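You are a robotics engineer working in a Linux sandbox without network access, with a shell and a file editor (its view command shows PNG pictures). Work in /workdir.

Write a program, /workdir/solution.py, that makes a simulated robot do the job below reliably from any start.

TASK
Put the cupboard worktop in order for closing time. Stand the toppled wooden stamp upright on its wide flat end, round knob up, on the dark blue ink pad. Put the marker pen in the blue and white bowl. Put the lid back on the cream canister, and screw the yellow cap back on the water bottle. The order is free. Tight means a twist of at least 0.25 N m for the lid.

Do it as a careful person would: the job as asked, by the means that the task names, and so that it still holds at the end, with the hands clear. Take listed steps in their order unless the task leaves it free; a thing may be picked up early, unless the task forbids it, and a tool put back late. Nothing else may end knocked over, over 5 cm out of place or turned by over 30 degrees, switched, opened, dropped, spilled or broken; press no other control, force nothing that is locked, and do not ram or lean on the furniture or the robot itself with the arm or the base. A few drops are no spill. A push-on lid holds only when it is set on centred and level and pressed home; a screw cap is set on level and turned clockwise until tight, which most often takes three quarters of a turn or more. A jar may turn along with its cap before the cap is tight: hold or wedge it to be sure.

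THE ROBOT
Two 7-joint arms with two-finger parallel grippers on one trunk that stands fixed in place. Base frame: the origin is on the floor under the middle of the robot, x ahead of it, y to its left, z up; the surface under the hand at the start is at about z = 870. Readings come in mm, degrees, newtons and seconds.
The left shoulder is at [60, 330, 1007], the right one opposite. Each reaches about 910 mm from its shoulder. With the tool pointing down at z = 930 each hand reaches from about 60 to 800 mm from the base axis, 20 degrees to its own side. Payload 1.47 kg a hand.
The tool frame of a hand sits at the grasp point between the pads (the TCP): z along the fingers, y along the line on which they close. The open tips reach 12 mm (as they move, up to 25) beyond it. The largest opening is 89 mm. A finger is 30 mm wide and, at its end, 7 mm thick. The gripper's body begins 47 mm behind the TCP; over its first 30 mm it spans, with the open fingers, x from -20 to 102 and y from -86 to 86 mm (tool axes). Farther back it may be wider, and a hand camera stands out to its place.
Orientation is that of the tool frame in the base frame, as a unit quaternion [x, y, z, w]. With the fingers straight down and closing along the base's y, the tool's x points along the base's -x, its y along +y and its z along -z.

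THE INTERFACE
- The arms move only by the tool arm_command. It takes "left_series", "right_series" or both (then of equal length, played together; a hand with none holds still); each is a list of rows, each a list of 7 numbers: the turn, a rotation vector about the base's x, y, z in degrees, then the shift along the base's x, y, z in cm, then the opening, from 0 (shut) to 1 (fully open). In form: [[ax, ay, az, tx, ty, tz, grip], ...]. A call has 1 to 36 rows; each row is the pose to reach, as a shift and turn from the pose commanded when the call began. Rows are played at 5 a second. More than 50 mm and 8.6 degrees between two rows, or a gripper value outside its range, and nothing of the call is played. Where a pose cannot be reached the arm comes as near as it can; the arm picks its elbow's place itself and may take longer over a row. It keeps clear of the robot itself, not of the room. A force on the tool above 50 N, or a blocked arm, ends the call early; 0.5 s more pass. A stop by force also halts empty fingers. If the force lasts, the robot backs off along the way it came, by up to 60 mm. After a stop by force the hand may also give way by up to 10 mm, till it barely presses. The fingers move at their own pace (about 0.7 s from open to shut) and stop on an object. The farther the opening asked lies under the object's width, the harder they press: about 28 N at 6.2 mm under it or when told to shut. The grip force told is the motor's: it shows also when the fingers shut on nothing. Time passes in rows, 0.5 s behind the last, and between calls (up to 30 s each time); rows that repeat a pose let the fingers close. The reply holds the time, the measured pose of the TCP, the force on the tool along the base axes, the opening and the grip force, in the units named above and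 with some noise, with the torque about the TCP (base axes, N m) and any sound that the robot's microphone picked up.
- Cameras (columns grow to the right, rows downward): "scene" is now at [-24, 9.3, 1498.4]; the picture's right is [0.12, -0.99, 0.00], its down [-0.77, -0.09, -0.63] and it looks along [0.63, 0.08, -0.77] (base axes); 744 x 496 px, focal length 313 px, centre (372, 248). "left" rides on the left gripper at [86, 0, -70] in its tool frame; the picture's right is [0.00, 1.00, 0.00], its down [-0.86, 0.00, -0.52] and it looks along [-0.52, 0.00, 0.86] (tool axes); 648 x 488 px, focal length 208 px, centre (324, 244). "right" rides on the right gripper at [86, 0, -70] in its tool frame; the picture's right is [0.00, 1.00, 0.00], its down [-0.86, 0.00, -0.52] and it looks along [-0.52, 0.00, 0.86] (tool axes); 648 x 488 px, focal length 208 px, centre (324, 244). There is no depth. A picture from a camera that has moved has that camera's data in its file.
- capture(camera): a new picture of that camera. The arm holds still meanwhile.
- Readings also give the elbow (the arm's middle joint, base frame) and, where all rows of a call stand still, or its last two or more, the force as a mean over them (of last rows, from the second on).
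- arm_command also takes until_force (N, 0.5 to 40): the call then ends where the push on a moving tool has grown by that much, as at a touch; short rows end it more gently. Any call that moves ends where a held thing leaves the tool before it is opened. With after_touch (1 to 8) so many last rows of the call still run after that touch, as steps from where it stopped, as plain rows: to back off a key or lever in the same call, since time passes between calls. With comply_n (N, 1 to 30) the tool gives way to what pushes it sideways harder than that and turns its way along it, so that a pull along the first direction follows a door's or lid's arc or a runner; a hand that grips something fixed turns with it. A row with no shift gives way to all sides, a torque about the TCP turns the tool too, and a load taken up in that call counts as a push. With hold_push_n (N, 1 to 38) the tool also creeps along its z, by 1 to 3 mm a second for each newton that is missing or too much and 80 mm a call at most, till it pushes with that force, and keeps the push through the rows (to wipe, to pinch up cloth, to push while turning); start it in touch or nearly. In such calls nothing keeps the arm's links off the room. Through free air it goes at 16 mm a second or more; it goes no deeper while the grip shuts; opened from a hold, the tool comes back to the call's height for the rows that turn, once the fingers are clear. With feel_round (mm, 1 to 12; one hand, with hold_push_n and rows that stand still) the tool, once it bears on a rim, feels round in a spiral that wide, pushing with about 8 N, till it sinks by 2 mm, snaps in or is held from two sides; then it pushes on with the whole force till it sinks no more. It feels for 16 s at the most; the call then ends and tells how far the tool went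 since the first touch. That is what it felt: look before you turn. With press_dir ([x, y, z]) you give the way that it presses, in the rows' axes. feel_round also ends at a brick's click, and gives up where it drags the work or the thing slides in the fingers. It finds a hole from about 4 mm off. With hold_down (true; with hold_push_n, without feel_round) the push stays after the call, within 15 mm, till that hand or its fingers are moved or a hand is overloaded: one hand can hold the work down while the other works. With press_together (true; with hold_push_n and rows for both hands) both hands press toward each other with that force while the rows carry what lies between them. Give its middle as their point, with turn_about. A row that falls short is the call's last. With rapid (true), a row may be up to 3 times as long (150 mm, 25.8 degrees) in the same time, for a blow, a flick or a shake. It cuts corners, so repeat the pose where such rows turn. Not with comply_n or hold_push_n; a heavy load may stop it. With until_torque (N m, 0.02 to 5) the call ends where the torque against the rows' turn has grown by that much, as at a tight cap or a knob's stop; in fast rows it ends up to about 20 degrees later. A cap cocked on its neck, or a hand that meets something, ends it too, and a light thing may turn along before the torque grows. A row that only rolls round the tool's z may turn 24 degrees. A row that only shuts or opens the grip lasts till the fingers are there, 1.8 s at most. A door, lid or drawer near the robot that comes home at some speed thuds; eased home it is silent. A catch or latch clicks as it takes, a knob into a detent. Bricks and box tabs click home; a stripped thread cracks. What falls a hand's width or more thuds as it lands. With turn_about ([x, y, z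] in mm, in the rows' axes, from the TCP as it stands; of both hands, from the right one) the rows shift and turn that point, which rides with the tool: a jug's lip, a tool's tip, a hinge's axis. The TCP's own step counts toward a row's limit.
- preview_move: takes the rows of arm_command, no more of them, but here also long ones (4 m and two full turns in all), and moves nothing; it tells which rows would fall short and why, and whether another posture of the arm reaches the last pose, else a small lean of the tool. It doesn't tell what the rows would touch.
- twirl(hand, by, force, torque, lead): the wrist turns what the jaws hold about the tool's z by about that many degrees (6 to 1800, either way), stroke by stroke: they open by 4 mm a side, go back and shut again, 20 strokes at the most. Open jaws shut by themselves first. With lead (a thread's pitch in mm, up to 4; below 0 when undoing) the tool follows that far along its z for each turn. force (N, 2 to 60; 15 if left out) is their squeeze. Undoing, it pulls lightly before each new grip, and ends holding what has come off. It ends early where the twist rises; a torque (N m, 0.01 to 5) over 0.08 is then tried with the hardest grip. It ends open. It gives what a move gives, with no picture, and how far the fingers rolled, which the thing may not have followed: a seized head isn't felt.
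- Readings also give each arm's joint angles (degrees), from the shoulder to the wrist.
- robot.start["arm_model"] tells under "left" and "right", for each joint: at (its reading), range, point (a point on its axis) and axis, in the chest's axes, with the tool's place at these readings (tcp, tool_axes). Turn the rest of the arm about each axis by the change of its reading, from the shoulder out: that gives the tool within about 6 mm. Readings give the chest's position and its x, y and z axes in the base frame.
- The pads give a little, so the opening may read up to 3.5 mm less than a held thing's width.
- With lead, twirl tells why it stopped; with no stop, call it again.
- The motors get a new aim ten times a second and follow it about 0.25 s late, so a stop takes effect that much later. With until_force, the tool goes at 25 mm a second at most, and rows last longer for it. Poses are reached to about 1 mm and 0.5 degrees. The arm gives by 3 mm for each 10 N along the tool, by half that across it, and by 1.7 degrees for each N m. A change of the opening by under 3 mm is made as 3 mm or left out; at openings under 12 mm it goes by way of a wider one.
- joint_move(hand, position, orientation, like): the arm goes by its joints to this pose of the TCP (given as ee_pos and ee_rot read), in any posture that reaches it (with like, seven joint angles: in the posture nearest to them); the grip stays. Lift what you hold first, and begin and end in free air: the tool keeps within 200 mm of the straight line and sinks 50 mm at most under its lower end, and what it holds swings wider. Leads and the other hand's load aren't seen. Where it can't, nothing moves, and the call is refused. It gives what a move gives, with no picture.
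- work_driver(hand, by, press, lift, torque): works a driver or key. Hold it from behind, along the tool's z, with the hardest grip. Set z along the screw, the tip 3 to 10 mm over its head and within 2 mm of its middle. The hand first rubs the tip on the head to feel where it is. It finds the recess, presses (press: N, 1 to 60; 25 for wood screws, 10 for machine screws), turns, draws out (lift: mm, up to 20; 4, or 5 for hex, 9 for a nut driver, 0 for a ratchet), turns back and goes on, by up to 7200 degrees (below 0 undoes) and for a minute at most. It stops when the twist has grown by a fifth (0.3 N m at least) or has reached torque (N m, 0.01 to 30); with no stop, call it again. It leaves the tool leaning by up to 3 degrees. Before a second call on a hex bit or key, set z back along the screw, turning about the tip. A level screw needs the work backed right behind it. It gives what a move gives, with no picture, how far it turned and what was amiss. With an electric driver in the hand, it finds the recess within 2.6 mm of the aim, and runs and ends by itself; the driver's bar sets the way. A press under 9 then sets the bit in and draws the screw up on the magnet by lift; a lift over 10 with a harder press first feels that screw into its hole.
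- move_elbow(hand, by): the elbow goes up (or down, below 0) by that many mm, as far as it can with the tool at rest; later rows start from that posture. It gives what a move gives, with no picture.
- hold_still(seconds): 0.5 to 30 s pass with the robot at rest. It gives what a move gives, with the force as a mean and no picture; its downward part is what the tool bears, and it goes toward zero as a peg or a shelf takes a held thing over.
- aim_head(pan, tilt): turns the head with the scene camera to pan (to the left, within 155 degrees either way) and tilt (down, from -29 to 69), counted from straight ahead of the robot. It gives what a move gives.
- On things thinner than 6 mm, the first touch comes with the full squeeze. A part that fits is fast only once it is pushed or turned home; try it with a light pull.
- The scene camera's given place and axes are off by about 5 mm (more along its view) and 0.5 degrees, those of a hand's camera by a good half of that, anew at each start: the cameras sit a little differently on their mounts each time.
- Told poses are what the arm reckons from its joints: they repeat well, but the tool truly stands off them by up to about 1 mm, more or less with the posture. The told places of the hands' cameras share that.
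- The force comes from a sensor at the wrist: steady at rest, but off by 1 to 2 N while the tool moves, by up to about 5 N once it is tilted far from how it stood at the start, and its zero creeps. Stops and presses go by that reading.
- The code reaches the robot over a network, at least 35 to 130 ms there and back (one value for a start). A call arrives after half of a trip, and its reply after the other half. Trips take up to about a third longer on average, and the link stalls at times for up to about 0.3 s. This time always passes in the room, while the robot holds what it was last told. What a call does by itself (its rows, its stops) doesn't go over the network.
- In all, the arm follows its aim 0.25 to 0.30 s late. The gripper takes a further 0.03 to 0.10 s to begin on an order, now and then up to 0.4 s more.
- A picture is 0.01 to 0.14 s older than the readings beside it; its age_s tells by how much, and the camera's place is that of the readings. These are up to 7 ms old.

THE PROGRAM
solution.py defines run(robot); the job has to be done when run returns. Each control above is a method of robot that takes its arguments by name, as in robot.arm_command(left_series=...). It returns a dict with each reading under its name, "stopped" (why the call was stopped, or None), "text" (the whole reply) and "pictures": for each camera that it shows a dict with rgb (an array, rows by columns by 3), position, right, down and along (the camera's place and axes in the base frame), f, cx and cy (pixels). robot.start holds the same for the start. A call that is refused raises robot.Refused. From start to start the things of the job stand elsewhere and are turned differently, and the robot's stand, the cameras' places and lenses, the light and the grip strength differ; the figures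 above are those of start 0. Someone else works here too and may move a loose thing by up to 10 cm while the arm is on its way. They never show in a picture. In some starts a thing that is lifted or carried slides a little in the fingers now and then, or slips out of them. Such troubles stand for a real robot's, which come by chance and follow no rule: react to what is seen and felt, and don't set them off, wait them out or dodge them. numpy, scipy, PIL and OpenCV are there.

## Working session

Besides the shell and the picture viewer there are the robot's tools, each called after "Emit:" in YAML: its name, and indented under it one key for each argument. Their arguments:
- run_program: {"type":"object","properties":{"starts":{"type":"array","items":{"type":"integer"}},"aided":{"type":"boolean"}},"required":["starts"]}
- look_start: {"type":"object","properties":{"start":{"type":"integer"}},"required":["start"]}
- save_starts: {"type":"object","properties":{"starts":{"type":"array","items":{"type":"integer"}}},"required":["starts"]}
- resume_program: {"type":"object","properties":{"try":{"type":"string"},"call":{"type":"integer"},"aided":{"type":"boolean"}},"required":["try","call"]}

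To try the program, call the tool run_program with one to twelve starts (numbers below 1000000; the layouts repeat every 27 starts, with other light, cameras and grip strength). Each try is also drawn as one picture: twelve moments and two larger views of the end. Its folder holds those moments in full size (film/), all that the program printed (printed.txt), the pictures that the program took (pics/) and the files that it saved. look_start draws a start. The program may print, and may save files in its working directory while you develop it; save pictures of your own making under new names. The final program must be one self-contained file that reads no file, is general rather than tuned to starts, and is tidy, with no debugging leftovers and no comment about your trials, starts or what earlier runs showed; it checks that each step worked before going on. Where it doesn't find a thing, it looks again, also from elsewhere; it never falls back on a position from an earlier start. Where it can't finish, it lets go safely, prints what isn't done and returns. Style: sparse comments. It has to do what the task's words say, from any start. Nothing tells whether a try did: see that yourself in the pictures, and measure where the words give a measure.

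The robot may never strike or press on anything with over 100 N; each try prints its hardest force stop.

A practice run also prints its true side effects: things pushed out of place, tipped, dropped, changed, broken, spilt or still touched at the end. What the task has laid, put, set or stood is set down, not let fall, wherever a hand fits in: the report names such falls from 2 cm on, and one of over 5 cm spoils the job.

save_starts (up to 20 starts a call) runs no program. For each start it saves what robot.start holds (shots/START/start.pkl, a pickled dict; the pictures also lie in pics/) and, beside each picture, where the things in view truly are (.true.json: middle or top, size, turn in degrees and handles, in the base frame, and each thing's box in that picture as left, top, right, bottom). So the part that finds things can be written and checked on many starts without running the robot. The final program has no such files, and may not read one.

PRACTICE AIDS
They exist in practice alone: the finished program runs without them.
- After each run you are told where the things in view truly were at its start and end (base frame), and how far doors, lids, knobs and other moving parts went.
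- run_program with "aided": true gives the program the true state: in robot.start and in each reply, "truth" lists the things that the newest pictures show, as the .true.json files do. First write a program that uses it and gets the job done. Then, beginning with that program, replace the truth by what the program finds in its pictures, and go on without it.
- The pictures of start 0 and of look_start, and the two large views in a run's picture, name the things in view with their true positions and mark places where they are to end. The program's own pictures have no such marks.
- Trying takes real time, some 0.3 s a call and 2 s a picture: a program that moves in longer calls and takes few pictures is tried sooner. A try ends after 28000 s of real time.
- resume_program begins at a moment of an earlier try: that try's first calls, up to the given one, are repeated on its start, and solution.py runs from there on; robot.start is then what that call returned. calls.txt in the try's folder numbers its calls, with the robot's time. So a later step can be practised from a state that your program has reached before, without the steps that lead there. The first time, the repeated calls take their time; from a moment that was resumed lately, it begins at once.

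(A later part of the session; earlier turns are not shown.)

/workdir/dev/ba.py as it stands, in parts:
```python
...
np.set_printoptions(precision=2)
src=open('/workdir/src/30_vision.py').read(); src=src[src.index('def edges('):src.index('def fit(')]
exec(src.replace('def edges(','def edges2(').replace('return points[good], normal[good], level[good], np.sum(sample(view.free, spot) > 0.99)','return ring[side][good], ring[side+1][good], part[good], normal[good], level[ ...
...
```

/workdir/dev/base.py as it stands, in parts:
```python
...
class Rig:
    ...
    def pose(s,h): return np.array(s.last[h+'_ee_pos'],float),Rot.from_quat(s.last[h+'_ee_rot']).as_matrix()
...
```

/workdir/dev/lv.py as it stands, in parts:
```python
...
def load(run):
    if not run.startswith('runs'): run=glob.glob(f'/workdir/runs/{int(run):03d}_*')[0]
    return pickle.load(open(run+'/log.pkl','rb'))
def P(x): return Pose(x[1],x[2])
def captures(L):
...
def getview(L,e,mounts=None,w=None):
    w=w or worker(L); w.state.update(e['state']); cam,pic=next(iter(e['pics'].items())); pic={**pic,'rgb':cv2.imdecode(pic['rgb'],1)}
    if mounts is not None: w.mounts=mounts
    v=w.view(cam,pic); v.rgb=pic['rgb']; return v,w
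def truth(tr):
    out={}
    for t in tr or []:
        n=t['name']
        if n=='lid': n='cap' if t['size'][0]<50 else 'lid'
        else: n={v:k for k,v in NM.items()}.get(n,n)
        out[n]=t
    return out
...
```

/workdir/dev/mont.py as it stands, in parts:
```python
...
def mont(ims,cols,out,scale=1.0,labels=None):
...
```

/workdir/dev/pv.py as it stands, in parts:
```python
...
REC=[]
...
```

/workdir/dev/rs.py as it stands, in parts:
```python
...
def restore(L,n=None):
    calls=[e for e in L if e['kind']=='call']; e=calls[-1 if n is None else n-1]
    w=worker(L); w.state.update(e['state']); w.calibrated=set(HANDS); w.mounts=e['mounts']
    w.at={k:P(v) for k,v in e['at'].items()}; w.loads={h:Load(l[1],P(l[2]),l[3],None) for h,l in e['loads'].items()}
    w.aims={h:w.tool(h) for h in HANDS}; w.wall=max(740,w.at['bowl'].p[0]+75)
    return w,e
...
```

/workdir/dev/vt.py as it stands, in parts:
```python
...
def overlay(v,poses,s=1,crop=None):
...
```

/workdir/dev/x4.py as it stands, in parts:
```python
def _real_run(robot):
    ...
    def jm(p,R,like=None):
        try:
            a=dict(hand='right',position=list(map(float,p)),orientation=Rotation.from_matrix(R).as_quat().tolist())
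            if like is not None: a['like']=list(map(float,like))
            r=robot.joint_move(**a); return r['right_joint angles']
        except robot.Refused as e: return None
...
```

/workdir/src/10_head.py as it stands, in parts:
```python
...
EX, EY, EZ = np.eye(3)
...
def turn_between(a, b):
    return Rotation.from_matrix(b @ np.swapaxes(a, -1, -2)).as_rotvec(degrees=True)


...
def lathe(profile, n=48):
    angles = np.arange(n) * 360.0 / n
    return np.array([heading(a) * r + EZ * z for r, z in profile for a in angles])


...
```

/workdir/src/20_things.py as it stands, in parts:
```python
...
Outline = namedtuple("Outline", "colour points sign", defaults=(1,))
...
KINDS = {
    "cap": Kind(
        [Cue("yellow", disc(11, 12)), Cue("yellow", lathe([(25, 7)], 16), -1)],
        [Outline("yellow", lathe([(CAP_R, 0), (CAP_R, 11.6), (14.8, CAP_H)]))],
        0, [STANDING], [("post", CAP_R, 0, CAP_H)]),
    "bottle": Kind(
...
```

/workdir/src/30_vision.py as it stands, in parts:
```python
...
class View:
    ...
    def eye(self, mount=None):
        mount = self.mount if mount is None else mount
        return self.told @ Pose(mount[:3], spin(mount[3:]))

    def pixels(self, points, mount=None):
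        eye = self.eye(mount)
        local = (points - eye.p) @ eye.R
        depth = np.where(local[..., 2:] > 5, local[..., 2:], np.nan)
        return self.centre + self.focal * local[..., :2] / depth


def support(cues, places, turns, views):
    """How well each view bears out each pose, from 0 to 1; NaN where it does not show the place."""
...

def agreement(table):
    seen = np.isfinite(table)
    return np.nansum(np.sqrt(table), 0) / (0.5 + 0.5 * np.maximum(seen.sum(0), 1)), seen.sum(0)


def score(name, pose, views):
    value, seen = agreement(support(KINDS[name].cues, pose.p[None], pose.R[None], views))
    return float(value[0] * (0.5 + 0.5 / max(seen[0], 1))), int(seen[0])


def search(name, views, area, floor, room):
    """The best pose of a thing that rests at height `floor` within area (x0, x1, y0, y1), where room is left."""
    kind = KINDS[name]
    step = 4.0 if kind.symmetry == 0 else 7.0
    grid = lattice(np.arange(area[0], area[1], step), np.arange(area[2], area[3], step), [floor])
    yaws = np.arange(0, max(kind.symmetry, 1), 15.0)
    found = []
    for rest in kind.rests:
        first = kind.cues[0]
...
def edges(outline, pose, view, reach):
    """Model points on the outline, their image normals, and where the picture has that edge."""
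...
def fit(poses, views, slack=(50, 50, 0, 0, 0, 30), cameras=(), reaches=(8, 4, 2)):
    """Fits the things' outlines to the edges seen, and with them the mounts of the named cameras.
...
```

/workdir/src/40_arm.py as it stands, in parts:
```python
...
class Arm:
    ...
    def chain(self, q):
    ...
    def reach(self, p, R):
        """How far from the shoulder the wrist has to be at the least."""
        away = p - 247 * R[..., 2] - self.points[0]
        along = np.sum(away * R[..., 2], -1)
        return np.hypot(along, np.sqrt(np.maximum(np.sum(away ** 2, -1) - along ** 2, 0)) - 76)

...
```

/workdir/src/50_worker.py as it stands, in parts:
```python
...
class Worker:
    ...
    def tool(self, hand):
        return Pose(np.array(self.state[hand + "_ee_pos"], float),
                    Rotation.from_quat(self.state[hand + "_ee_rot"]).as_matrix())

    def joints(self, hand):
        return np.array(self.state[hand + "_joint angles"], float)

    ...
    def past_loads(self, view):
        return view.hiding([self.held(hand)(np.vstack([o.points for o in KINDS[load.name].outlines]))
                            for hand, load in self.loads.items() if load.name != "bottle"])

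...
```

View /tmp/m.png

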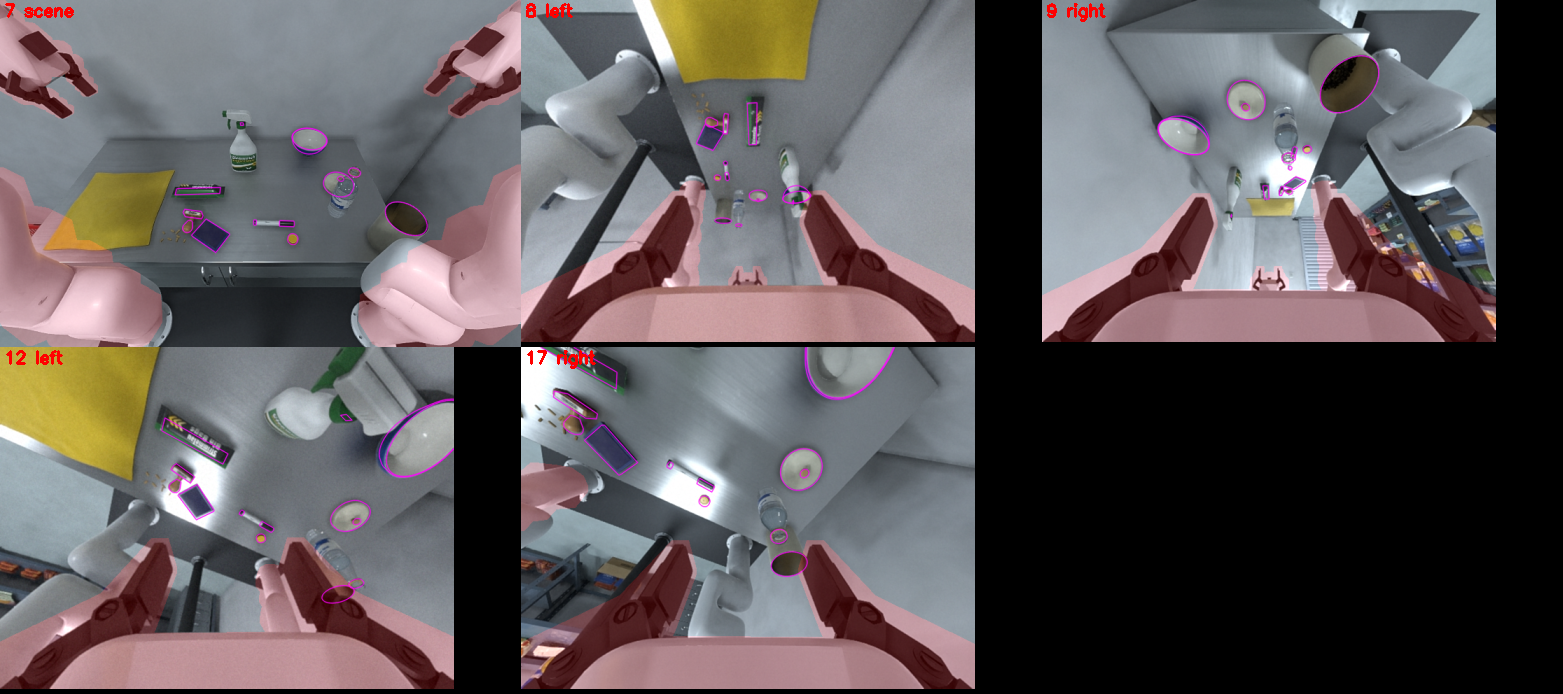

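```bash
cd /workdir; python3 - <<'E'
p='/workdir/src/30_vision.py'; s=open(p).read()
old=s[s.index('def agreement(table):'):s.index('def search(')]
new='''def agreement(table):
    """The views' joint support, the best counting most as glare or other things may spoil some; and their weight."""
    ranked = -np.sort(-np.sqrt(table), 0)
    weights = 0.62 ** np.arange(len(table))[:, None] * np.isfinite(ranked)
    return np.nansum(ranked * weights, 0) / (0.5 + 0.5 * np.maximum(weights.sum(0), 1)), weights.sum(0)


def score(name, pose, views):
    value, seen = agreement(support(KINDS[name].cues, pose.p[None], pose.R[None], views))
    return float(value[0] * (0.5 + 0.5 / max(seen[0], 1))), bool(seen[0])


'''
s=s.replace(old,new); open(p,'w').write(s)
E
python3 dev/lv.py runs/015_start3 t 1 400 | grep -v "capture\|park\|take_stock" | awk '/lid_canister/{f=1} f' | cut -c1-175 | grep -v " 12[0-9][0-9]\.[0-9]\] F" | head -150
```

```text
   > lid_canister
   > take lid
   > approach right lid
 79 t 170.4 arm_com r [620.2, -402.1, 987.8] F[0.2, 0.1, 0.2] op46.1   
      located lid [ 620.3 -402.6  892. ] err [ 0.3 -0.6  0. ]
   > close_on right lid
 81 t 171.6 arm_com r [620.1, -403.2, 988.1] F[0.1, -0.2, 0.3] op46.1   
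 82 t 173.1 arm_com r [620.3, -402.4, 953.0] F[0.0, -0.1, -0.1] op46.1   
 83 t 175.6 arm_com r [620.2, -402.4, 923.3] F[0.2, 0.0, 0.4] op46.1 until_force=4  
 84 t 177.0 arm_com r [620.2, -402.4, 923.4] F[0.2, 0.0, 0.2] op20.3   
 85 t 178.7 arm_com r [620.3, -402.4, 958.4] F[0.5, -0.2, -0.5] op20.3   
      load [ 0.1  3.3 53.9] [ 139.9 -106.8    5.6] lid [ 619.2 -402.9  926.4] err [ 0.2 -0.9 -0.6] lean 5.4 5
   > approach right canister
 87 t 181.3 arm_com r [619.8, -402.4, 1101.1] F[0.2, -0.3, -0.1] op20.3   
 88 t 184.0 arm_com r [401.2, -317.8, 1101.1] F[0.6, -0.1, -0.2] op20.3   
      load [ 0.7  3.6 53.5] [ 139.7 -106.7    6.1] lid [ 403.  -318.5 1069.5] err [ 0.  -1.5  0.5] lean 0.4 1
      located canister [ 418.1 -375.8  937.5] err [ 0.1 -0.8  0.5]
 92 t 186.8 arm_com r [416.3, -375.0, 1070.2] F[0.4, 0.2, -0.2] op20.3   
 93 t 190.6 arm_com r [416.5, -375.4, 1044.9] F[0.9, -0.7, -1.1] op20.9 until_force=4 stopped in row 16 (right hand): the force on the tool changed by as much as was asked; th
 94 t 194.1 arm_com r [420.2, -375.4, 1044.1] F[-6.2, -1.5, 29.5] op20.9 hold_push_n=30  
 95 t 196.3 arm_com r [416.6, -375.4, 1044.6] F[0.7, -0.2, -0.1] op20.9 hold_push_n=1  {'heard': 'pop'}
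      TROUBLE lid_canister the lid did not snap home
   > recover
 96 t 198.4 arm_com r [417.1, -375.3, 1084.1] F[0.3, -0.4, -0.6] op20.9   
   > put_back right
113 t 227.6 arm_com r [620.8, -402.3, 977.5] F[0.3, 0.1, -0.5] op20.9   
114 t 229.5 arm_com r [620.6, -402.4, 932.7] F[0.2, 0.2, -0.4] op20.9   
115 t 231.3 arm_com r [620.7, -402.7, 926.8] F[0.4, 0.0, -0.6] op20.3 until_force=4 stopped in row 6 (right hand): the force on the tool changed by as much as was asked; the  
116 t 232.6 arm_com r [620.4, -402.7, 927.4] F[0.2, 0.0, 0.0] op42.3   
117 t 234.9 arm_com r [619.8, -402.2, 988.0] F[0.4, 0.0, -0.1] op42.3   
   > lid_canister
   > take lid
   > approach right lid
123 t 245.6 arm_com r [617.4, -403.8, 991.2] F[0.2, 0.3, -0.2] op46.4   
      located lid [ 625.  -403.2  895.1] err [ 1.  -1.2  3.1]
   > close_on right lid
125 t 246.8 arm_com r [622.3, -402.6, 991.7] F[0.0, 0.1, 0.1] op46.4   
126 t 248.3 arm_com r [622.5, -402.9, 957.0] F[0.4, 0.3, 0.1] op46.4   
127 t 250.8 arm_com r [622.6, -402.9, 926.4] F[0.4, 0.1, 0.0] op46.4 until_force=4  
128 t 251.8 arm_com r [622.7, -403.1, 926.8] F[0.2, 0.1, -0.2] op46.4   
129 t 253.3 arm_com r [622.7, -403.0, 926.8] F[0.4, 0.2, -0.1] op20.3   
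130 t 254.9 arm_com r [622.6, -402.9, 962.0] F[0.3, -0.1, -0.7] op20.3   
      load [ 0.5  0.4 56. ] [ 141.9 -109.     2.5] lid [ 623.1 -403.3  928. ] err [ 1.1 -1.3  1. ] lean 1.9 0
   > approach right canister
132 t 257.5 arm_com r [622.5, -403.0, 1103.1] F[0.2, 0.3, -0.3] op20.3   
133 t 260.2 arm_com r [401.5, -316.6, 1103.0] F[0.5, -0.1, -0.5] op20.3   
      load [ 0.1  0.8 56.3] [-142.4  109.3   -2.9] lid [ 402.5 -317.5 1068.7] err [-0.5 -1.5  0.7] lean 1.7 2
      located canister [ 418.3 -375.3  937.5] err [ 0.3 -0.3  0.5]
137 t 262.9 arm_com r [418.0, -373.6, 1073.5] F[0.3, 0.2, -0.5] op20.3   
138 t 266.7 arm_com r [418.6, -373.8, 1049.1] F[0.2, -0.8, -0.7] op20.3 until_force=4 stopped in row 16 (right hand): the force on the tool changed by as much as was asked; th
139 t 270.1 arm_com r [420.6, -374.4, 1043.4] F[-6.2, -0.4, 28.8] op21.2 hold_push_n=30  
140 t 272.4 arm_com r [418.9, -373.9, 1043.3] F[-0.5, -0.1, 0.5] op20.3 hold_push_n=1  
141 t 273.6 arm_com r [418.9, -373.9, 1043.3] F[0.4, -0.3, 0.3] op46.4   
142 t 275.5 arm_com r [418.6, -373.6, 1103.3] F[0.6, -0.2, 0.1] op46.4   
      located lid [ 419.1 -372.1 1009. ] err [ 0.1  0.9 -4. ]
   > put_pen_away
   > take pen
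   > approach right pen
152 t 299.3 arm_com r [563.1, -168.0, 961.6] F[1.1, -0.1, 1.9] op40.0   
      located pen [ 609.6 -131.8  879. ] err [-0.4  0.2  0. ]
   > close_on right pen
154 t 300.5 arm_com r [563.2, -168.0, 962.1] F[1.2, -0.1, 1.9] op40.0   
155 t 302.0 arm_com r [579.3, -155.3, 927.8] F[0.5, -0.3, 1.7] op40.0   
156 t 304.4 arm_com r [591.4, -146.2, 901.6] F[0.9, -0.1, 1.8] op40.0 until_force=4  
157 t 305.9 arm_com r [591.3, -146.3, 901.6] F[1.0, -0.1, 1.7] op0.0   
      TROUBLE close_on the fingers missed the pen
      TROUBLE take the fingers missed the pen
      TROUBLE put_pen_away the fingers missed the pen
   > recover
158 t 307.2 arm_com r [591.3, -146.3, 901.7] F[1.0, -0.1, 1.8] op15.9   
159 t 309.8 arm_com r [573.0, -160.2, 940.4] F[1.0, 0.3, 1.4] op15.9 until_force=15  
   > put_pen_away
   > take pen
   > approach right pen
180 t 345.6 arm_com r [653.0, -146.7, 968.6] F[0.4, -0.2, -0.1] op39.7   
      located pen [ 660.4 -156.1  879. ] err [ 0.4 -0.1  1. ]
   > close_on right pen
182 t 346.9 arm_com r [653.8, -147.8, 968.8] F[0.1, -0.2, -0.1] op39.7   
183 t 348.4 arm_com r [656.7, -151.5, 928.8] F[0.5, 0.1, -0.1] op39.7   
184 t 350.8 arm_com r [658.5, -154.1, 899.0] F[0.2, -0.1, 0.2] op39.7 until_force=4  
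185 t 352.3 arm_com r [658.5, -154.1, 899.0] F[0.1, 0.0, 0.2] op16.8   
186 t 353.9 arm_com r [658.3, -154.2, 934.1] F[0.2, -0.2, -0.6] op16.8   
      load [ 0.3  0.4 20. ] [  -0.9 -179.5    3. ] pen [ 659.3 -156.1  914.2] err [-0.7 -0.1  1.2] lean 5.1 34
   > approach right bowl
188 t 357.1 arm_com r [599.9, -171.4, 1138.6] F[0.4, 0.2, -0.3] op16.8   
189 t 359.3 arm_com r [737.8, -218.6, 1139.4] F[0.8, 0.3, 0.9] op16.5   
192 t 361.9 arm_com r [807.2, -206.4, 1008.2] F[1.0, -0.1, 0.9] op16.5   
      load [ 4.4  0.2 19.4] [  -0.6 -178.8  -14.2] pen [ 809.8 -205.3  988.5] err [-1.2 -0.3  0.5] lean 23.3 38
      located bowl [ 800.  -210.5  904. ] err [ 1.  -0.5  0. ]
194 t 363.1 arm_com r [807.6, -206.8, 1008.5] F[0.8, -0.1, 0.8] op16.5   
195 t 368.2 arm_com r [807.0, -206.5, 946.8] F[1.3, -0.2, 1.1] op16.5 until_force=3  
   > confirm right bowl
      located bowl [ 799.8 -210.4  904. ] err [ 0.8 -0.4  0. ]
197 t 369.6 arm_com r [807.0, -206.5, 947.0] F[1.4, -0.2, 1.3] op33.6   
198 t 371.6 arm_com r [806.0, -227.5, 1002.1] F[0.9, -0.1, 1.0] op33.6   
   > stand_stamp
   > take stamp
   > approach right stamp
208 t 387.8 arm_com r [357.3, 208.2, 956.1] F[1.1, -0.6, 2.1] op51.9   
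      located stamp [420.4 214.9 887. ] err [ 1.4 -0.1  1. ]
   > close_on right stamp
210 t 389.0 arm_com r [358.4, 207.1, 956.9] F[1.1, -0.1, 2.5] op51.9   
211 t 390.5 arm_com r [377.3, 210.8, 927.6] F[1.1, -0.1, 2.1] op51.9   
212 t 393.0 arm_com r [393.0, 213.3, 904.7] F[1.5, -0.2, 2.8] op51.9 until_force=4 stopped in row 9 (right hand): the force on the tool changed by as much as was asked; the  
      TROUBLE close_on the fingers met something on their way to the stamp
      TROUBLE take the fingers met something on their way to the stamp
      TROUBLE stand_stamp the fingers met something on their way to the stamp
   > recover
213 t 394.2 arm_com r [392.8, 213.3, 904.6] F[1.3, -0.3, 2.3] op67.9   
214 t 396.9 arm_com r [371.5, 194.0, 939.3] F[1.1, 0.2, 2.2] op67.9 until_force=15  
   > stand_stamp
   > take stamp
   > approach right stamp
233 t 432.4 arm_com r [361.6, 208.6, 955.8] F[0.4, -0.4, 1.8] op51.9   
      located stamp [421.7 217.1 887.3] err [0.7 0.1 1.3]
   > close_on right stamp
235 t 433.7 arm_com r [361.5, 208.6, 957.3] F[0.5, -0.2, 1.6] op51.9   
236 t 435.1 arm_com r [381.4, 211.0, 927.8] F[0.4, -0.2, 1.9] op51.9   
237 t 437.6 arm_com r [397.8, 213.4, 903.6] F[0.4, -0.4, 1.8] op51.9 until_force=4  
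238 t 438.9 arm_com r [397.6, 213.4, 903.8] F[0.3, -0.1, 1.9] op30.4   
239 t 440.5 arm_com r [397.3, 213.1, 938.8] F[0.6, -0.2, 1.3] op30.4   
      load [44.9 -0.1 47.3] [-90.6 -91.9  50.9] stamp [421.7 216.6 922.6] err [1.7 0.6 2.6] lean 92.8 89
   > approach right pad
241 t 442.3 arm_com r [396.6, 212.7, 985.5] F[0.6, 0.0, 1.2] op30.4   
242 t 444.1 arm_com r [384.1, 134.1, 985.9] F[1.2, 0.2, 0.8] op0.0  stopped in row 6 (right hand): the held thing left the tool; the commanded pose is now the 
      TROUBLE approach the stamp slipped out of the fingers
      TROUBLE stand_stamp the stamp slipped out of the fingers
   > recover
243 t 445.6 arm_com r [383.8, 133.9, 986.0] F[1.0, -0.2, 1.0] op15.9   
244 t 448.2 arm_com r [377.7, 122.0, 1028.6] F[0.8, -0.3, 0.7] op15.9 until_force=15  
   > stand_stamp
   > take stamp
   > approach right stamp
263 t 483.1 arm_com r [340.9, 175.6, 1006.9] F[1.0, -0.5, 0.0] op52.5   
      located stamp [342.4 175.4 911.8] err [1.4 1.4 2.8]
   > close_on right stamp
265 t 484.4 arm_com r [343.1, 175.6, 1009.6] F[0.4, -0.4, -0.2] op52.5   
266 t 485.9 arm_com r [343.0, 175.7, 974.3] F[0.8, -0.4, 0.0] op52.5   
267 t 488.3 arm_com r [342.8, 175.7, 944.1] F[0.7, -0.5, -0.2] op52.5 until_force=4  
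268 t 489.8 arm_com r [342.8, 175.7, 944.3] F[0.7, -0.4, -0.1] op31.3   
269 t 491.4 arm_com r [343.0, 175.9, 979.7] F[0.8, -0.3, -0.4] op31.3   
      load [-2.1 -1.1 74.5] [-171.5   48.6   -0.7] stamp [342.6 174.4 944.2] err [0.6 0.4 0.2] lean 1.9 0
   > approach right pad
271 t 493.2 arm_com r [341.8, 176.6, 997.7] F[0.7, -0.2, -0.5] op31.3   
272 t 495.2 arm_com r [358.2, 12.6, 997.6] F[0.4, -0.3, -0.5] op31.3   
      load [-2.3 -1.1 74.9] [-172.3   47.9    0.5] stamp [358.9  10.8 961.7] err [-0.1 -1.2 -0.3] lean 0.8 1
      located pad [359.9  11.9 876.5] err [ 0.9 -0.1  0.5]
276 t 496.9 arm_com r [359.9, 14.3, 997.4] F[0.6, -0.8, -0.4] op31.3   
277 t 498.3 arm_com r [359.0, 14.4, 969.7] F[0.6, -0.5, -0.1] op31.3   
278 t 501.0 arm_com r [359.3, 14.2, 957.7] F[1.2, -0.6, 0.4] op31.3 until_force=4 stopped in row 10 (right hand): the force on the tool changed by as much as was asked; the 
```

```bash
cd /workdir; python3 dev/lv.py runs/015_start3 t 278 400 | grep -v "park\|take_stock" | cut -c1-150 | grep -v " 12[0-9][0-9]\.[0-9]\] F" | grep -v "capture [ls]" | head -60; cat > /tmp/a.py <<'E'
import sys; sys.path.insert(0,'/workdir/dev')
from rs import *
L=load('runs/015_start3'); calls=[e for e in L if e['kind']=='call']
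for n in (212,213,214): e=calls[n-1]; print(n,np.round(e['args']['right_series'][0],1),e['state']['right_ee_rot'],e['reply']['stopped'],e['state']['right_wrist_torque'])
print([ (t['name'],t['centre']) for t in calls[208]['reply']['truth'] if 'crumb' in t['name']])
E
python3 /tmp/a.py; python3 dev/lv.py runs/015_start3 p 209 240 275 279
```

```text
278 t 501.0 arm_com r [359.3, 14.2, 957.7] F[1.2, -0.6, 0.4] op31.3 until_force=4 stopped in row 10 (right hand): the force on the tool changed by as 
   > confirm right pad
279 t   0.0 capture right  
      TROUBLE locate the pad is not where it was
      located pad [359.9  11.9 876.5] err [ 0.9 -0.1  0.5]
      TROUBLE confirm the pad is not where it was
      TROUBLE stand_stamp the pad is not where it was
   > recover
280 t 503.2 arm_com r [359.2, 14.3, 998.0] F[0.7, -0.3, -0.3] op31.3   
286 t   0.0 capture right  
294 t   0.0 capture right  
   > put_back right
298 t 537.5 arm_com r [342.5, 176.2, 999.0] F[0.7, -0.4, -0.2] op30.7   
299 t 539.4 arm_com r [342.8, 175.7, 953.8] F[0.8, -0.6, -0.5] op30.4   
300 t 541.5 arm_com r [343.2, 176.6, 946.6] F[0.8, -0.4, 0.5] op30.4 until_force=4 stopped in row 7 (right hand): the force on the tool changed by as 
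301 t 542.7 arm_com r [343.3, 175.5, 946.6] F[1.1, -0.3, -0.1] op53.1   
302 t 545.0 arm_com r [342.7, 174.6, 1007.0] F[0.7, -0.5, -0.3] op53.1   
   > stand_stamp
   > take stamp
   > approach left stamp
308 t 560.5 arm_com l [342.9, 174.0, 1007.9] F[-0.6, 0.1, 1.0] op51.9   
      located stamp [331.8 167.1 902.2] err [-6.2 -3.9 -6.8]
310 t 565.1 arm_com l [329.8, 167.1, 1007.3] F[-0.6, 0.2, 0.9] op51.9   
313 t 566.5 arm_com l [330.0, 167.1, 999.4] F[-0.7, 0.1, 0.9] op51.9   
      TROUBLE locate the stamp is not where it was
      located stamp [331.8 167.1 902.2] err [-6.2 -3.9 -6.8]
      TROUBLE approach the stamp is not where it was
      TROUBLE take the stamp is not where it was
      TROUBLE stand_stamp the stamp is not where it was
   > recover
315 t 568.0 arm_com l [330.0, 167.0, 999.5] F[-0.7, 0.0, 0.9] op67.9   
316 t 570.7 arm_com l [330.0, 166.9, 1045.0] F[-0.6, -0.1, 0.8] op67.9 until_force=15  
321 t   0.0 capture right  
329 t   0.0 capture right  
   > stand_stamp
   > take stamp
   > approach left stamp
335 t 604.0 arm_com l [338.6, 172.8, 1006.8] F[-0.5, 0.0, 1.0] op51.9   
      located stamp [331.7 166.2 900.2] err [-6.3 -4.8 -8.8]
337 t 607.0 arm_com l [329.5, 165.7, 1006.8] F[-0.4, 0.0, 0.9] op51.9   
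340 t 608.4 arm_com l [330.0, 165.6, 998.2] F[-0.4, 0.1, 0.9] op51.9   
      located stamp [329.1 171.5 897.7] err [ -8.9   0.5 -11.3]
   > close_on left stamp
342 t 609.7 arm_com l [326.7, 171.9, 994.9] F[-0.6, -0.1, 0.9] op51.9   
343 t 611.1 arm_com l [326.1, 172.0, 960.0] F[-0.4, 0.0, 0.7] op51.9   
344 t 613.6 arm_com l [326.2, 172.2, 930.1] F[-0.4, 0.0, 0.8] op51.9 until_force=4  
345 t 614.9 arm_com l [326.3, 172.1, 930.3] F[-0.5, 0.0, 1.0] op30.7   
346 t 616.5 arm_com l [326.4, 171.4, 965.4] F[-0.6, -0.1, 0.2] op30.7   
      load [ 6.2  2.3 64.2] [ 112.2 -140.5    2.8] stamp [333.1 169.9 940.1] err [-4.9 -1.1 -3.9] lean 2.4 0
   > approach left pad
348 t 618.2 arm_com l [325.7, 171.4, 987.2] F[-0.5, 0.0, 0.4] op30.7   
349 t 620.2 arm_com l [352.6, 8.7, 987.4] F[-0.6, 0.0, 0.2] op30.7   
      load [ 7.9 -2.1 58.2] [-110.   135.    -3.8] stamp [363.   15.5 968.2] err [-0.  -0.5  1.2] lean 5.9 5
      located pad [358.9  11.4 876.5] err [-0.1 -0.6  0.5]
353 t 621.8 arm_com l [346.3, 4.0, 980.2] F[-0.5, 0.1, 0.3] op30.7   
354 t 623.3 arm_com l [346.5, 4.5, 952.4] F[-0.5, 0.0, 0.4] op30.7   
355 t 625.6 arm_com l [347.1, 3.6, 942.1] F[-0.4, 0.0, 1.2] op30.7 until_force=4 stopped in row 9 (left hand): the force on the tool changed by as muc
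   > confirm left pad
      TROUBLE locate the pad is not where it was
      located pad [358.9  11.4 876.5] err [-0.1 -0.6  0.5]
212 [-0.   0.  -0.   1.7  0.3 -2.5  0.6] [0.935, 0.13, 0.274, -0.185] stopped in row 9 (right hand): the force on the tool changed by as much as was asked; the commanded pose now lies on the row's line, as far along as the tool got [-0.11, 0.26, 0.1]
213 [0.  0.  0.  0.  0.  0.  0.8] [0.935, 0.129, 0.274, -0.184] None [-0.11, 0.29, 0.1]
214 [ 0.   0.   0.  -2.1 -1.9  3.5  0.8] [0.935, 0.129, 0.274, -0.184] None [-0.16, 0.28, 0.05]
[('sev crumb', [364.0, 244.0, 872.0]), ('sev crumb', [396.0, 244.0, 872.0]), ('sev crumb', [370.0, 267.0, 872.0]), ('sev crumb', [394.0, 270.0, 872.0]), ('sev crumb', [370.0, 293.0, 872.0]), ('sev crumb', [399.0, 291.0, 872.0]), ('sev crumb', [366.0, 317.0, 872.0]), ('sev crumb', [392.0, 319.0, 872.0])]
```

View /tmp/m.png

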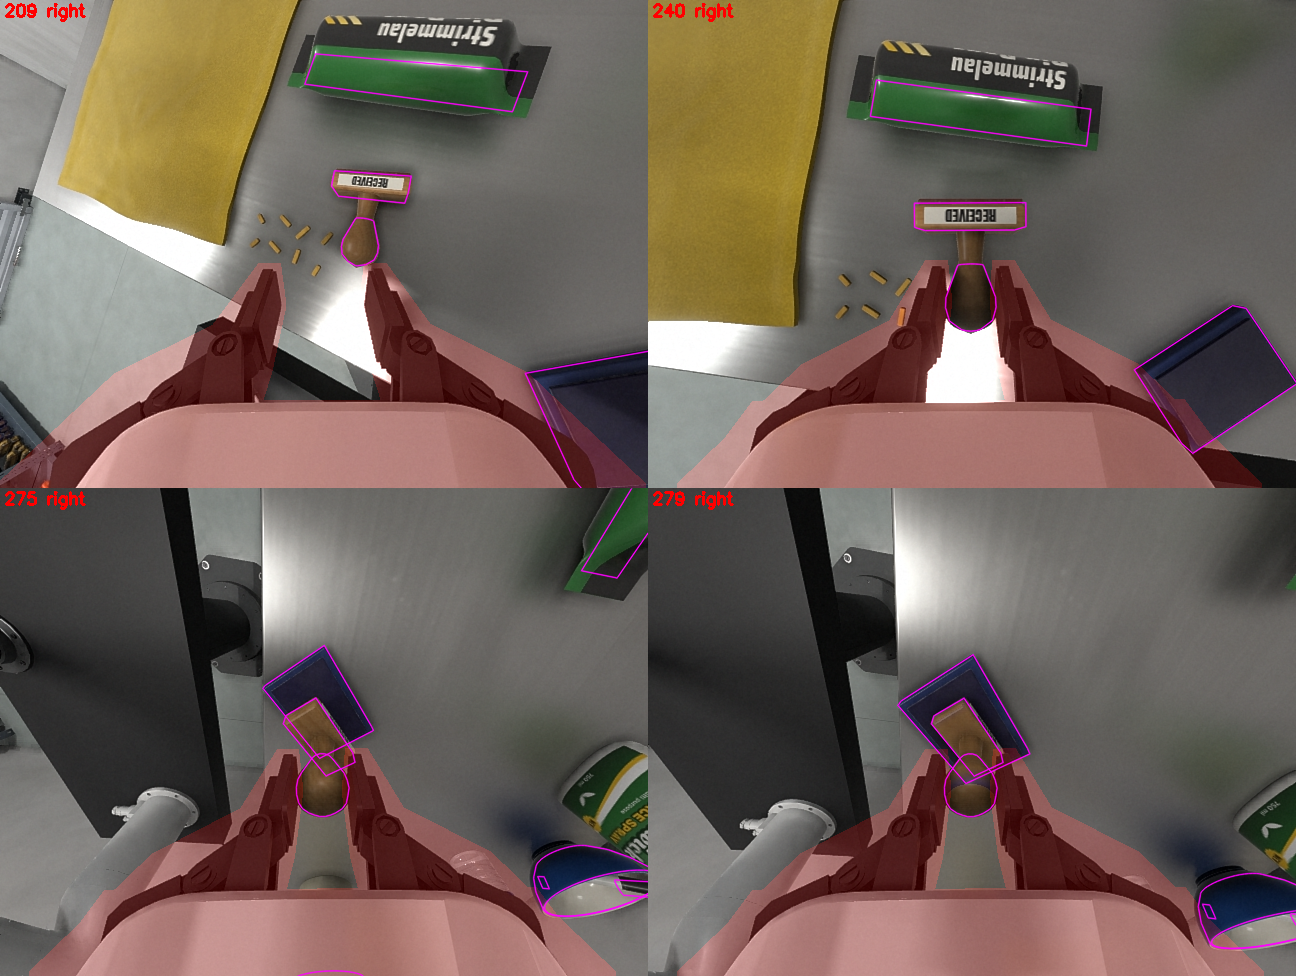

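```bash
cd /workdir; cat > /tmp/a.py <<'E'
import sys; sys.path.insert(0,'/workdir/dev')
from rs import *
L=load('runs/015_start3'); calls=[e for e in L if e['kind']=='call']
for n in range(204,212):
    e=calls[n-1]; r=e['reply']
    if 'time' in r: print(n,e['control'],e['state']['right_ee_pos'],e['state']['right_ee_rot'],e['state']['right_joint angles'],[v for k,v in r.items() if 'reach' in k],r['stopped'], e['args'].get('orientation'),np.round(e['args'].get('like',0)))
for r in ('runs/015_start3','runs/015_start0','runs/015_start8','runs/015_start2'):
  calls=[e for e in load(r) if e['kind']=='call']
  for n,e in enumerate(calls,1):
    for k,v in e['reply'].items():
        if 'reach' in k: print(r,n,v)
    if 'heard' in e['reply']: print(r,n,e['reply']['heard'])
E
python3 /tmp/a.py; python3 dev/lv.py runs/015_start3 p 264 309 314 341
```

```text
205 arm_command [333.0, 164.8, 1270.0] [0.935, 0.129, 0.274, -0.185] [52.4, -4.7, 13.1, 87.8, -15.5, 61.6, 53.2] [] None None 0
208 arm_command [357.3, 208.2, 956.1] [0.935, 0.129, 0.274, -0.185] [50.7, 11.1, 10.9, 118.9, -47.3, 18.8, 86.1] [] None None 0
210 arm_command [358.4, 207.1, 956.9] [0.935, 0.13, 0.273, -0.185] [50.5, 10.9, 11.0, 119.0, -47.0, 18.7, 85.6] [] None None 0
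211 arm_command [377.3, 210.8, 927.6] [0.935, 0.13, 0.273, -0.185] [54.2, 15.8, 4.6, 117.2, -50.5, 14.8, 88.1] [] None None 0
runs/015_start3 93 snap
runs/015_start3 95 pop
runs/015_start3 138 snap
runs/015_start3 194 row 1 (row 1: the arm is stretched; short by 1.0 mm and 5.0 degrees)
runs/015_start0 81 snap
runs/015_start8 84 snap
```

View /tmp/m.png

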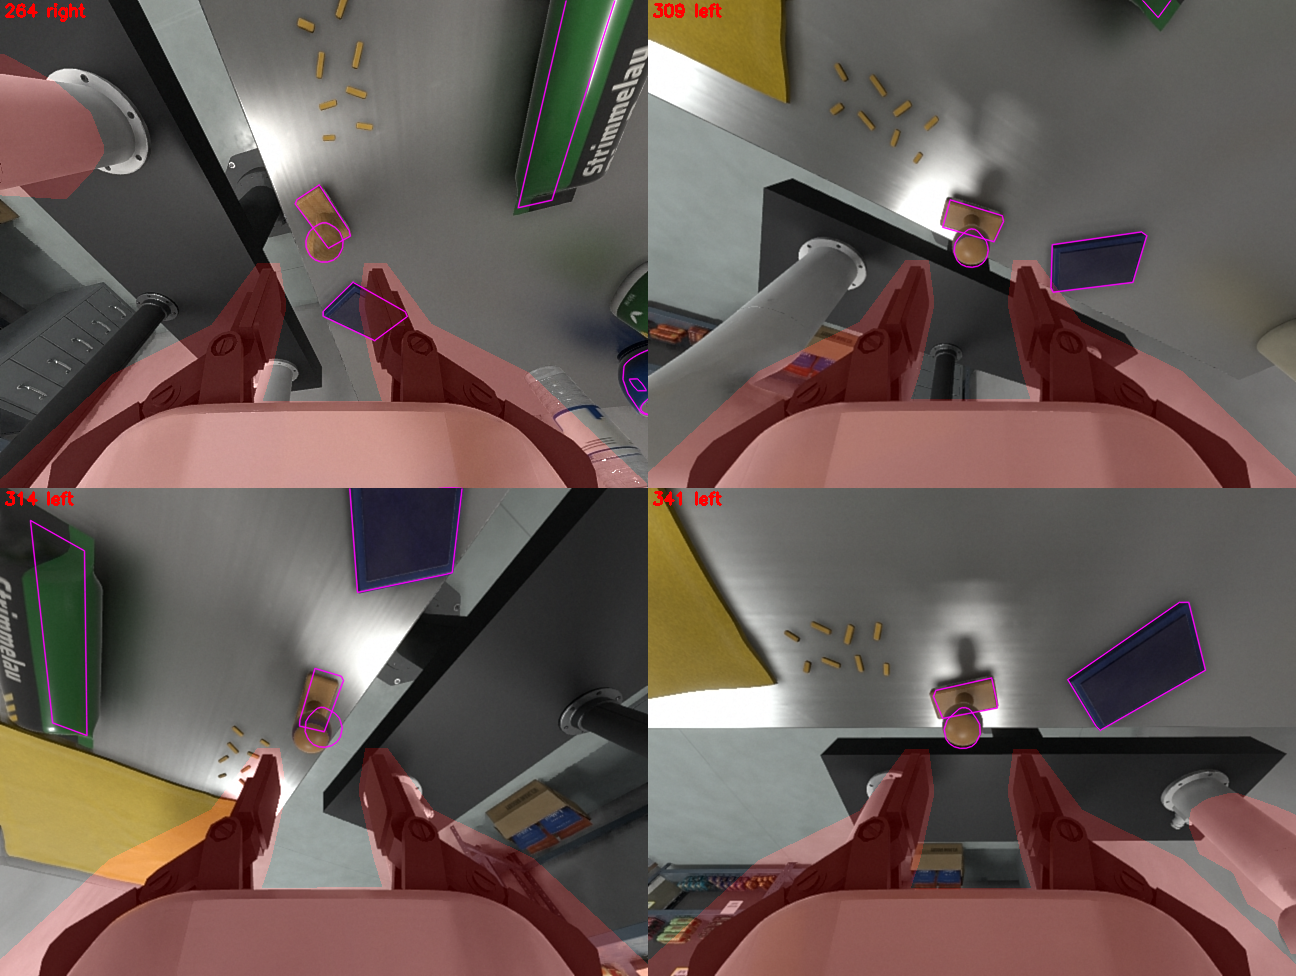

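```bash
cd /workdir; cat > /tmp/a.py <<'E'
import sys; sys.path.insert(0,'/workdir/dev')
from rs import *
L=load('runs/015_start3'); calls=[e for e in L if e['kind']=='call']; prev=None
for n in range(186,209):
    e=calls[n-1]; r=e['reply']
    if 'time' in r:
        R=Rotation.from_quat(e['state']['right_ee_rot']).as_matrix()
        if prev is not None and 'right_series' in e['args']: print(n,np.round(e['args']['right_series'][0][:3],1),e['args']['right_series'][1],turn_between(prev,R),e['state']['right_joint angles'],r['text'][-330:-120] if n==194 else '')
        else: print(n,e['control'])
        prev=R
E
python3 /tmp/a.py
```

```text
186 arm_command
188 [-0.   0.1  0. ] 9 [ 0.  0. -0.] [30.4, 19.4, -15.4, 65.0, -1.5, 93.8, 158.1] 
189 [ 16.1 -13.4   7.2] 7 [ 15.9 -13.2   7.2] [12.1, 35.1, -12.3, 46.4, 17.7, 81.3, 139.4] 
192 [ 0. -0. -0.] 8 [0. 0. 0.] [10.7, 52.3, -10.8, 39.2, 19.3, 71.3, 138.3] 
194 [14.7 14.4  7.7] 4 [2.  1.6 1. ] [8.0, 59.6, -10.0, 25.4, 21.4, 79.1, 138.8] 0, 1110.9]
right hand out of reach, approached as far as the arm can: row 1 (row 1: the arm is stretched; short by 1.0 mm and 5.0 degrees)
right joints allow a turn about the tool's z of: [40.0, -320.0]
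chest p
195 [0. 0. 0.] 22 [-0.  -0.3 -0. ] [11.1, 51.7, -10.4, 49.9, 22.7, 63.4, 133.9] 
197 [0. 0. 0.] 2 [0. 0. 0.] [11.0, 51.7, -10.4, 49.9, 22.7, 63.4, 133.9] 
198 [-0. -0.  0.] 7 [0. 0. 0.] [7.9, 53.2, -10.4, 38.0, 22.1, 73.5, 135.1] 
200 [-12.8 -12.9  -6.8] 9 [-12.5 -12.8  -6.7] [26.5, 3.8, -17.4, 73.0, -4.1, 74.9, 148.7] 
201 [ 1.5  0.4 45.9] 8 [ 1.4  0.5 45.7] [27.9, -30.4, -36.7, 94.9, 5.7, 92.8, 87.5] 
205 [-40.6 -48.4  91. ] 15 [-40.7 -48.6  90.8] [52.4, -4.7, 13.1, 87.8, -15.5, 61.6, 53.2] 
208 [ 0. -0. -0.] 15 [0. 0. 0.] [50.7, 11.1, 10.9, 118.9, -47.3, 18.8, 86.1] 
```

```bash
cd /workdir; cat > /tmp/a.py <<'E'
import sys; sys.path.insert(0,'/workdir/dev')
from pv import *
o=[]
for d,why,qs in REC:
    if 'stretch' in why and len(qs)>1:
        arm=w.arms[d['h']]; q=np.array(qs); tcp,R,pts,ax=arm.chain(q)
        o.append((round(float(arm.reach(tcp[-2],R[-2]))),round(q[-2,3]),round(q[-1,3]),round(q[-2,5]),round(np.abs(q[-1]-q[-2]).max()),len(qs)))
print(sorted(o))
from rs import restore
w,e=restore(load('runs/015_start3'),194); t=w.tool('right'); print(w.arms['right'].reach(*t),w.joints('right'))
w,e=restore(load('runs/015_start3'),192); t=w.tool('right'); print(w.arms['right'].reach(*t),w.joints('right'))
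E
python3 /tmp/a.py | fold -w 220
```

```text
Counter({'the arm is stretched': 99, "the arm would meet the robot's body": 61, 'the arm would meet the other arm': 39, 'every row is in reach': 30, 'joint 7 at its end (1 is at the shoulder)': 1, 'joint 2 at its end (1 
is at the shoulder)': 1, 'joint 1, 2 at its end (1 is at the shoulder)': 1})
[(635, 47, 28, 117, 19, 3), (637, 45, 31, 120, 14, 3), (639, 43, 12, 69, 30, 19), (639, 43, 17, 119, 26, 4), (639, 43, 35, 121, 8, 3), (641, 34, -3, 144, 37, 15), (641, 40, 19, 80, 21, 27), (641, 42, 44, 119, 4, 4), (642
, 40, 19, 132, 21, 8), (642, 40, 25, 123, 15, 4), (642, 40, 50, 117, 10, 5), (643, 7, 25, 133, 18, 9), (643, 38, 16, 123, 22, 4), (643, 38, 23, 120, 15, 5), (644, 10, 40, 135, 30, 21), (644, 34, 2, 79, 32, 26), (644, 35,
 11, 74, 24, 25), (644, 36, 21, 130, 16, 12), (644, 37, 25, 123, 12, 5), (645, 9, 21, 136, 12, 12), (645, 10, 20, 157, 9, 29), (645, 29, 10, 144, 22, 10), (645, 29, 14, 143, 15, 28), (645, 31, 1, 149, 29, 15), (645, 35, 
-38, 127, 73, 5), (645, 35, -27, 121, 62, 5), (645, 35, 25, 132, 10, 11), (645, 35, 38, 103, 7, 21), (645, 36, 23, 115, 12, 6), (645, 36, 23, 119, 12, 6), (645, 36, 25, 118, 11, 6), (646, 32, 8, 99, 24, 21), (646, 33, -1
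5, 95, 48, 26), (646, 33, -10, 124, 43, 4), (646, 33, 9, 119, 24, 8), (646, 33, 26, 122, 7, 5), (646, 33, 50, 138, 33, 10), (646, 34, 9, 124, 25, 4), (646, 35, -10, 124, 44, 5), (647, 14, 45, 145, 31, 11), (647, 17, 18, 
140, 3, 8), (647, 23, 65, 128, 42, 25), (647, 29, 2, 138, 33, 3), (647, 29, 12, 126, 17, 19), (647, 29, 29, 124, 2, 19), (647, 30, 20, 113, 10, 16), (647, 30, 40, 125, 9, 15), (647, 30, 40, 127, 10, 17), (647, 32, 18, 12
9, 14, 5), (647, 32, 35, 119, 5, 9), (647, 32, 43, 121, 11, 7), (647, 32, 47, 119, 16, 9), (647, 32, 51, 118, 19, 25), (647, 32, 51, 129, 20, 14), (648, 18, 26, 119, 7, 30), (648, 20, 43, 137, 23, 7), (648, 20, 57, 143, 
37, 4), (648, 21, -51, 130, 73, 11), (648, 21, 70, 102, 49, 26), (648, 22, 41, 130, 19, 24), (648, 25, 9, 130, 16, 9), (648, 25, 10, 141, 18, 8), (648, 25, 57, 104, 32, 27), (648, 27, 16, 112, 11, 34), (648, 27, 19, 122,
 9, 25), (648, 27, 20, 119, 7, 13), (648, 28, 12, 121, 16, 17), (648, 28, 32, 132, 4, 4), (648, 28, 34, 117, 6, 29), (648, 29, -12, 122, 41, 5), (648, 29, 1, 126, 28, 5), (648, 29, 12, 128, 17, 4), (648, 30, 52, 125, 22,
 6), (649, 20, 62, 140, 41, 5), (649, 21, 10, 127, 11, 6), (649, 21, 35, 127, 14, 22), (649, 22, -6, 127, 28, 11), (649, 22, 1, 126, 20, 10), (649, 22, 2, 136, 20, 6), (649, 22, 10, 84, 11, 20), (649, 22, 40, 119, 19, 35
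), (649, 23, 32, 107, 29, 22), (649, 23, 40, 97, 23, 19), (649, 23, 43, 141, 20, 10), (649, 24, -26, 120, 49, 13), (649, 24, 38, 131, 15, 9), (649, 24, 41, 125, 18, 9), (649, 24, 53, 142, 30, 20), (649, 24, 56, 139, 32, 
7), (649, 25, 15, 134, 10, 15), (649, 25, 30, 127, 6, 4), (649, 25, 58, 136, 34, 5), (649, 25, 66, 79, 41, 28), (649, 26, -37, 89, 64, 33), (649, 27, -62, 130, 89, 6), (649, 27, 1, 124, 26, 9), (649, 27, 18, 132, 9, 7), 
(649, 27, 37, 123, 11, 6), (649, 27, 94, 130, 67, 4)]
648.6885753630964 [  8.   59.6 -10.   25.4  21.4  79.1 138.8]
641.9842502843699 [ 10.7  52.3 -10.8  39.2  19.3  71.3 138.3]
```

```bash
cd /workdir; cat > /tmp/a.py <<'E'
import sys; sys.path.insert(0,'/workdir/dev')
from rs import *
V=[]
for run in ('runs/015_start0','runs/015_start8','runs/015_start3','runs/013_start0'):
    L=load(run); T={}
    for e in L:
        if e['kind']=='call': T.update(truth(e['reply'].get('truth')))
    last=[e for e in L if e['kind']=='out' and e['fn']=='locate' and e['args'][0]=='bowl'][0]; pose=P(last['at']['bowl'])
    for n,e,nxt in captures(L):
        cam=next(iter(e['pics']))
        if np.linalg.norm(np.array(e['pics'][cam]['position'])-pose.p)<330 and 'bowl' in e['at']:
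            w,_=restore(L,n); v,w=getview(L,e,None,w); v=w.past_loads(v); uv=v.pixels(pose(EZ*50))
            if 60<uv[0]<590 and 60<uv[1]<330: V.append((v,pose))
print(len(V))
zs=[14,22,32,42,52,60,66]; r=np.array([40,50,59,66,70.5,73,75.])
def cost(r,reach):
    o=Outline('blue',lathe(list(zip(r,zs)))); m=[]
    for v,p in V:
        e=edges(o,p,v,reach)
        if e: m+=list((np.sum(e[1]*v.pixels(p(e[0])),1)-e[2])*np.linalg.norm(v.told.p-p.p)/v.focal)
    m=np.abs(m); return -np.sum(np.exp(-m/1.0)),len(m),np.median(m)
for step,reach in ((2,6),(1,4),(.5,3),(.5,3)):
    for i in range(len(r)):
        c=[cost(r+np.eye(len(r))[i]*d*step,reach)[0] for d in (-2,-1,0,1,2)]; r[i]+=(np.argmin(np.array(c)+[.2,.1,0,.1,.2])-2)*step
    print(r,cost(r,reach))
KINDS['bowl'].outlines[0]=Outline('blue',lathe(list(zip(r,zs))))
print([round(float(fit({'bowl':p},[v],(30,30,0,0,0,0))[1]['bowl']),2) for v,p in V])
mont([overlay(v,{'bowl':p},2,(p(EZ*50),150)) for v,p in V[::max(1,len(V)//8)][:8]],4,'/tmp/m.png',0.62)
E
python3 /tmp/a.py
```

```text
18
[38.  46.  57.  62.  68.5 73.  75. ] (np.float64(-194.0248637861688), 388, np.float64(0.7275849836850683))
[36.  45.  56.  62.  67.5 74.  75. ] (np.float64(-202.30251689546776), 378, np.float64(0.5553418022471157))
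[35.  45.  56.5 63.  67.5 74.  75. ] (np.float64(-208.015313257942), 372, np.float64(0.5052351964433335))
[35.  44.5 56.5 63.  67.5 74.  75. ] (np.float64(-208.75562406426923), 372, np.float64(0.5034052666157431))
[0.72, 0.73, 0.36, 0.59, 0.7, 0.69, 0.35, 0.59, 0.58, 0.7, 0.33, 0.72, 0.57, 0.7, 0.73, 0.73, 0.36, 0.71]
```

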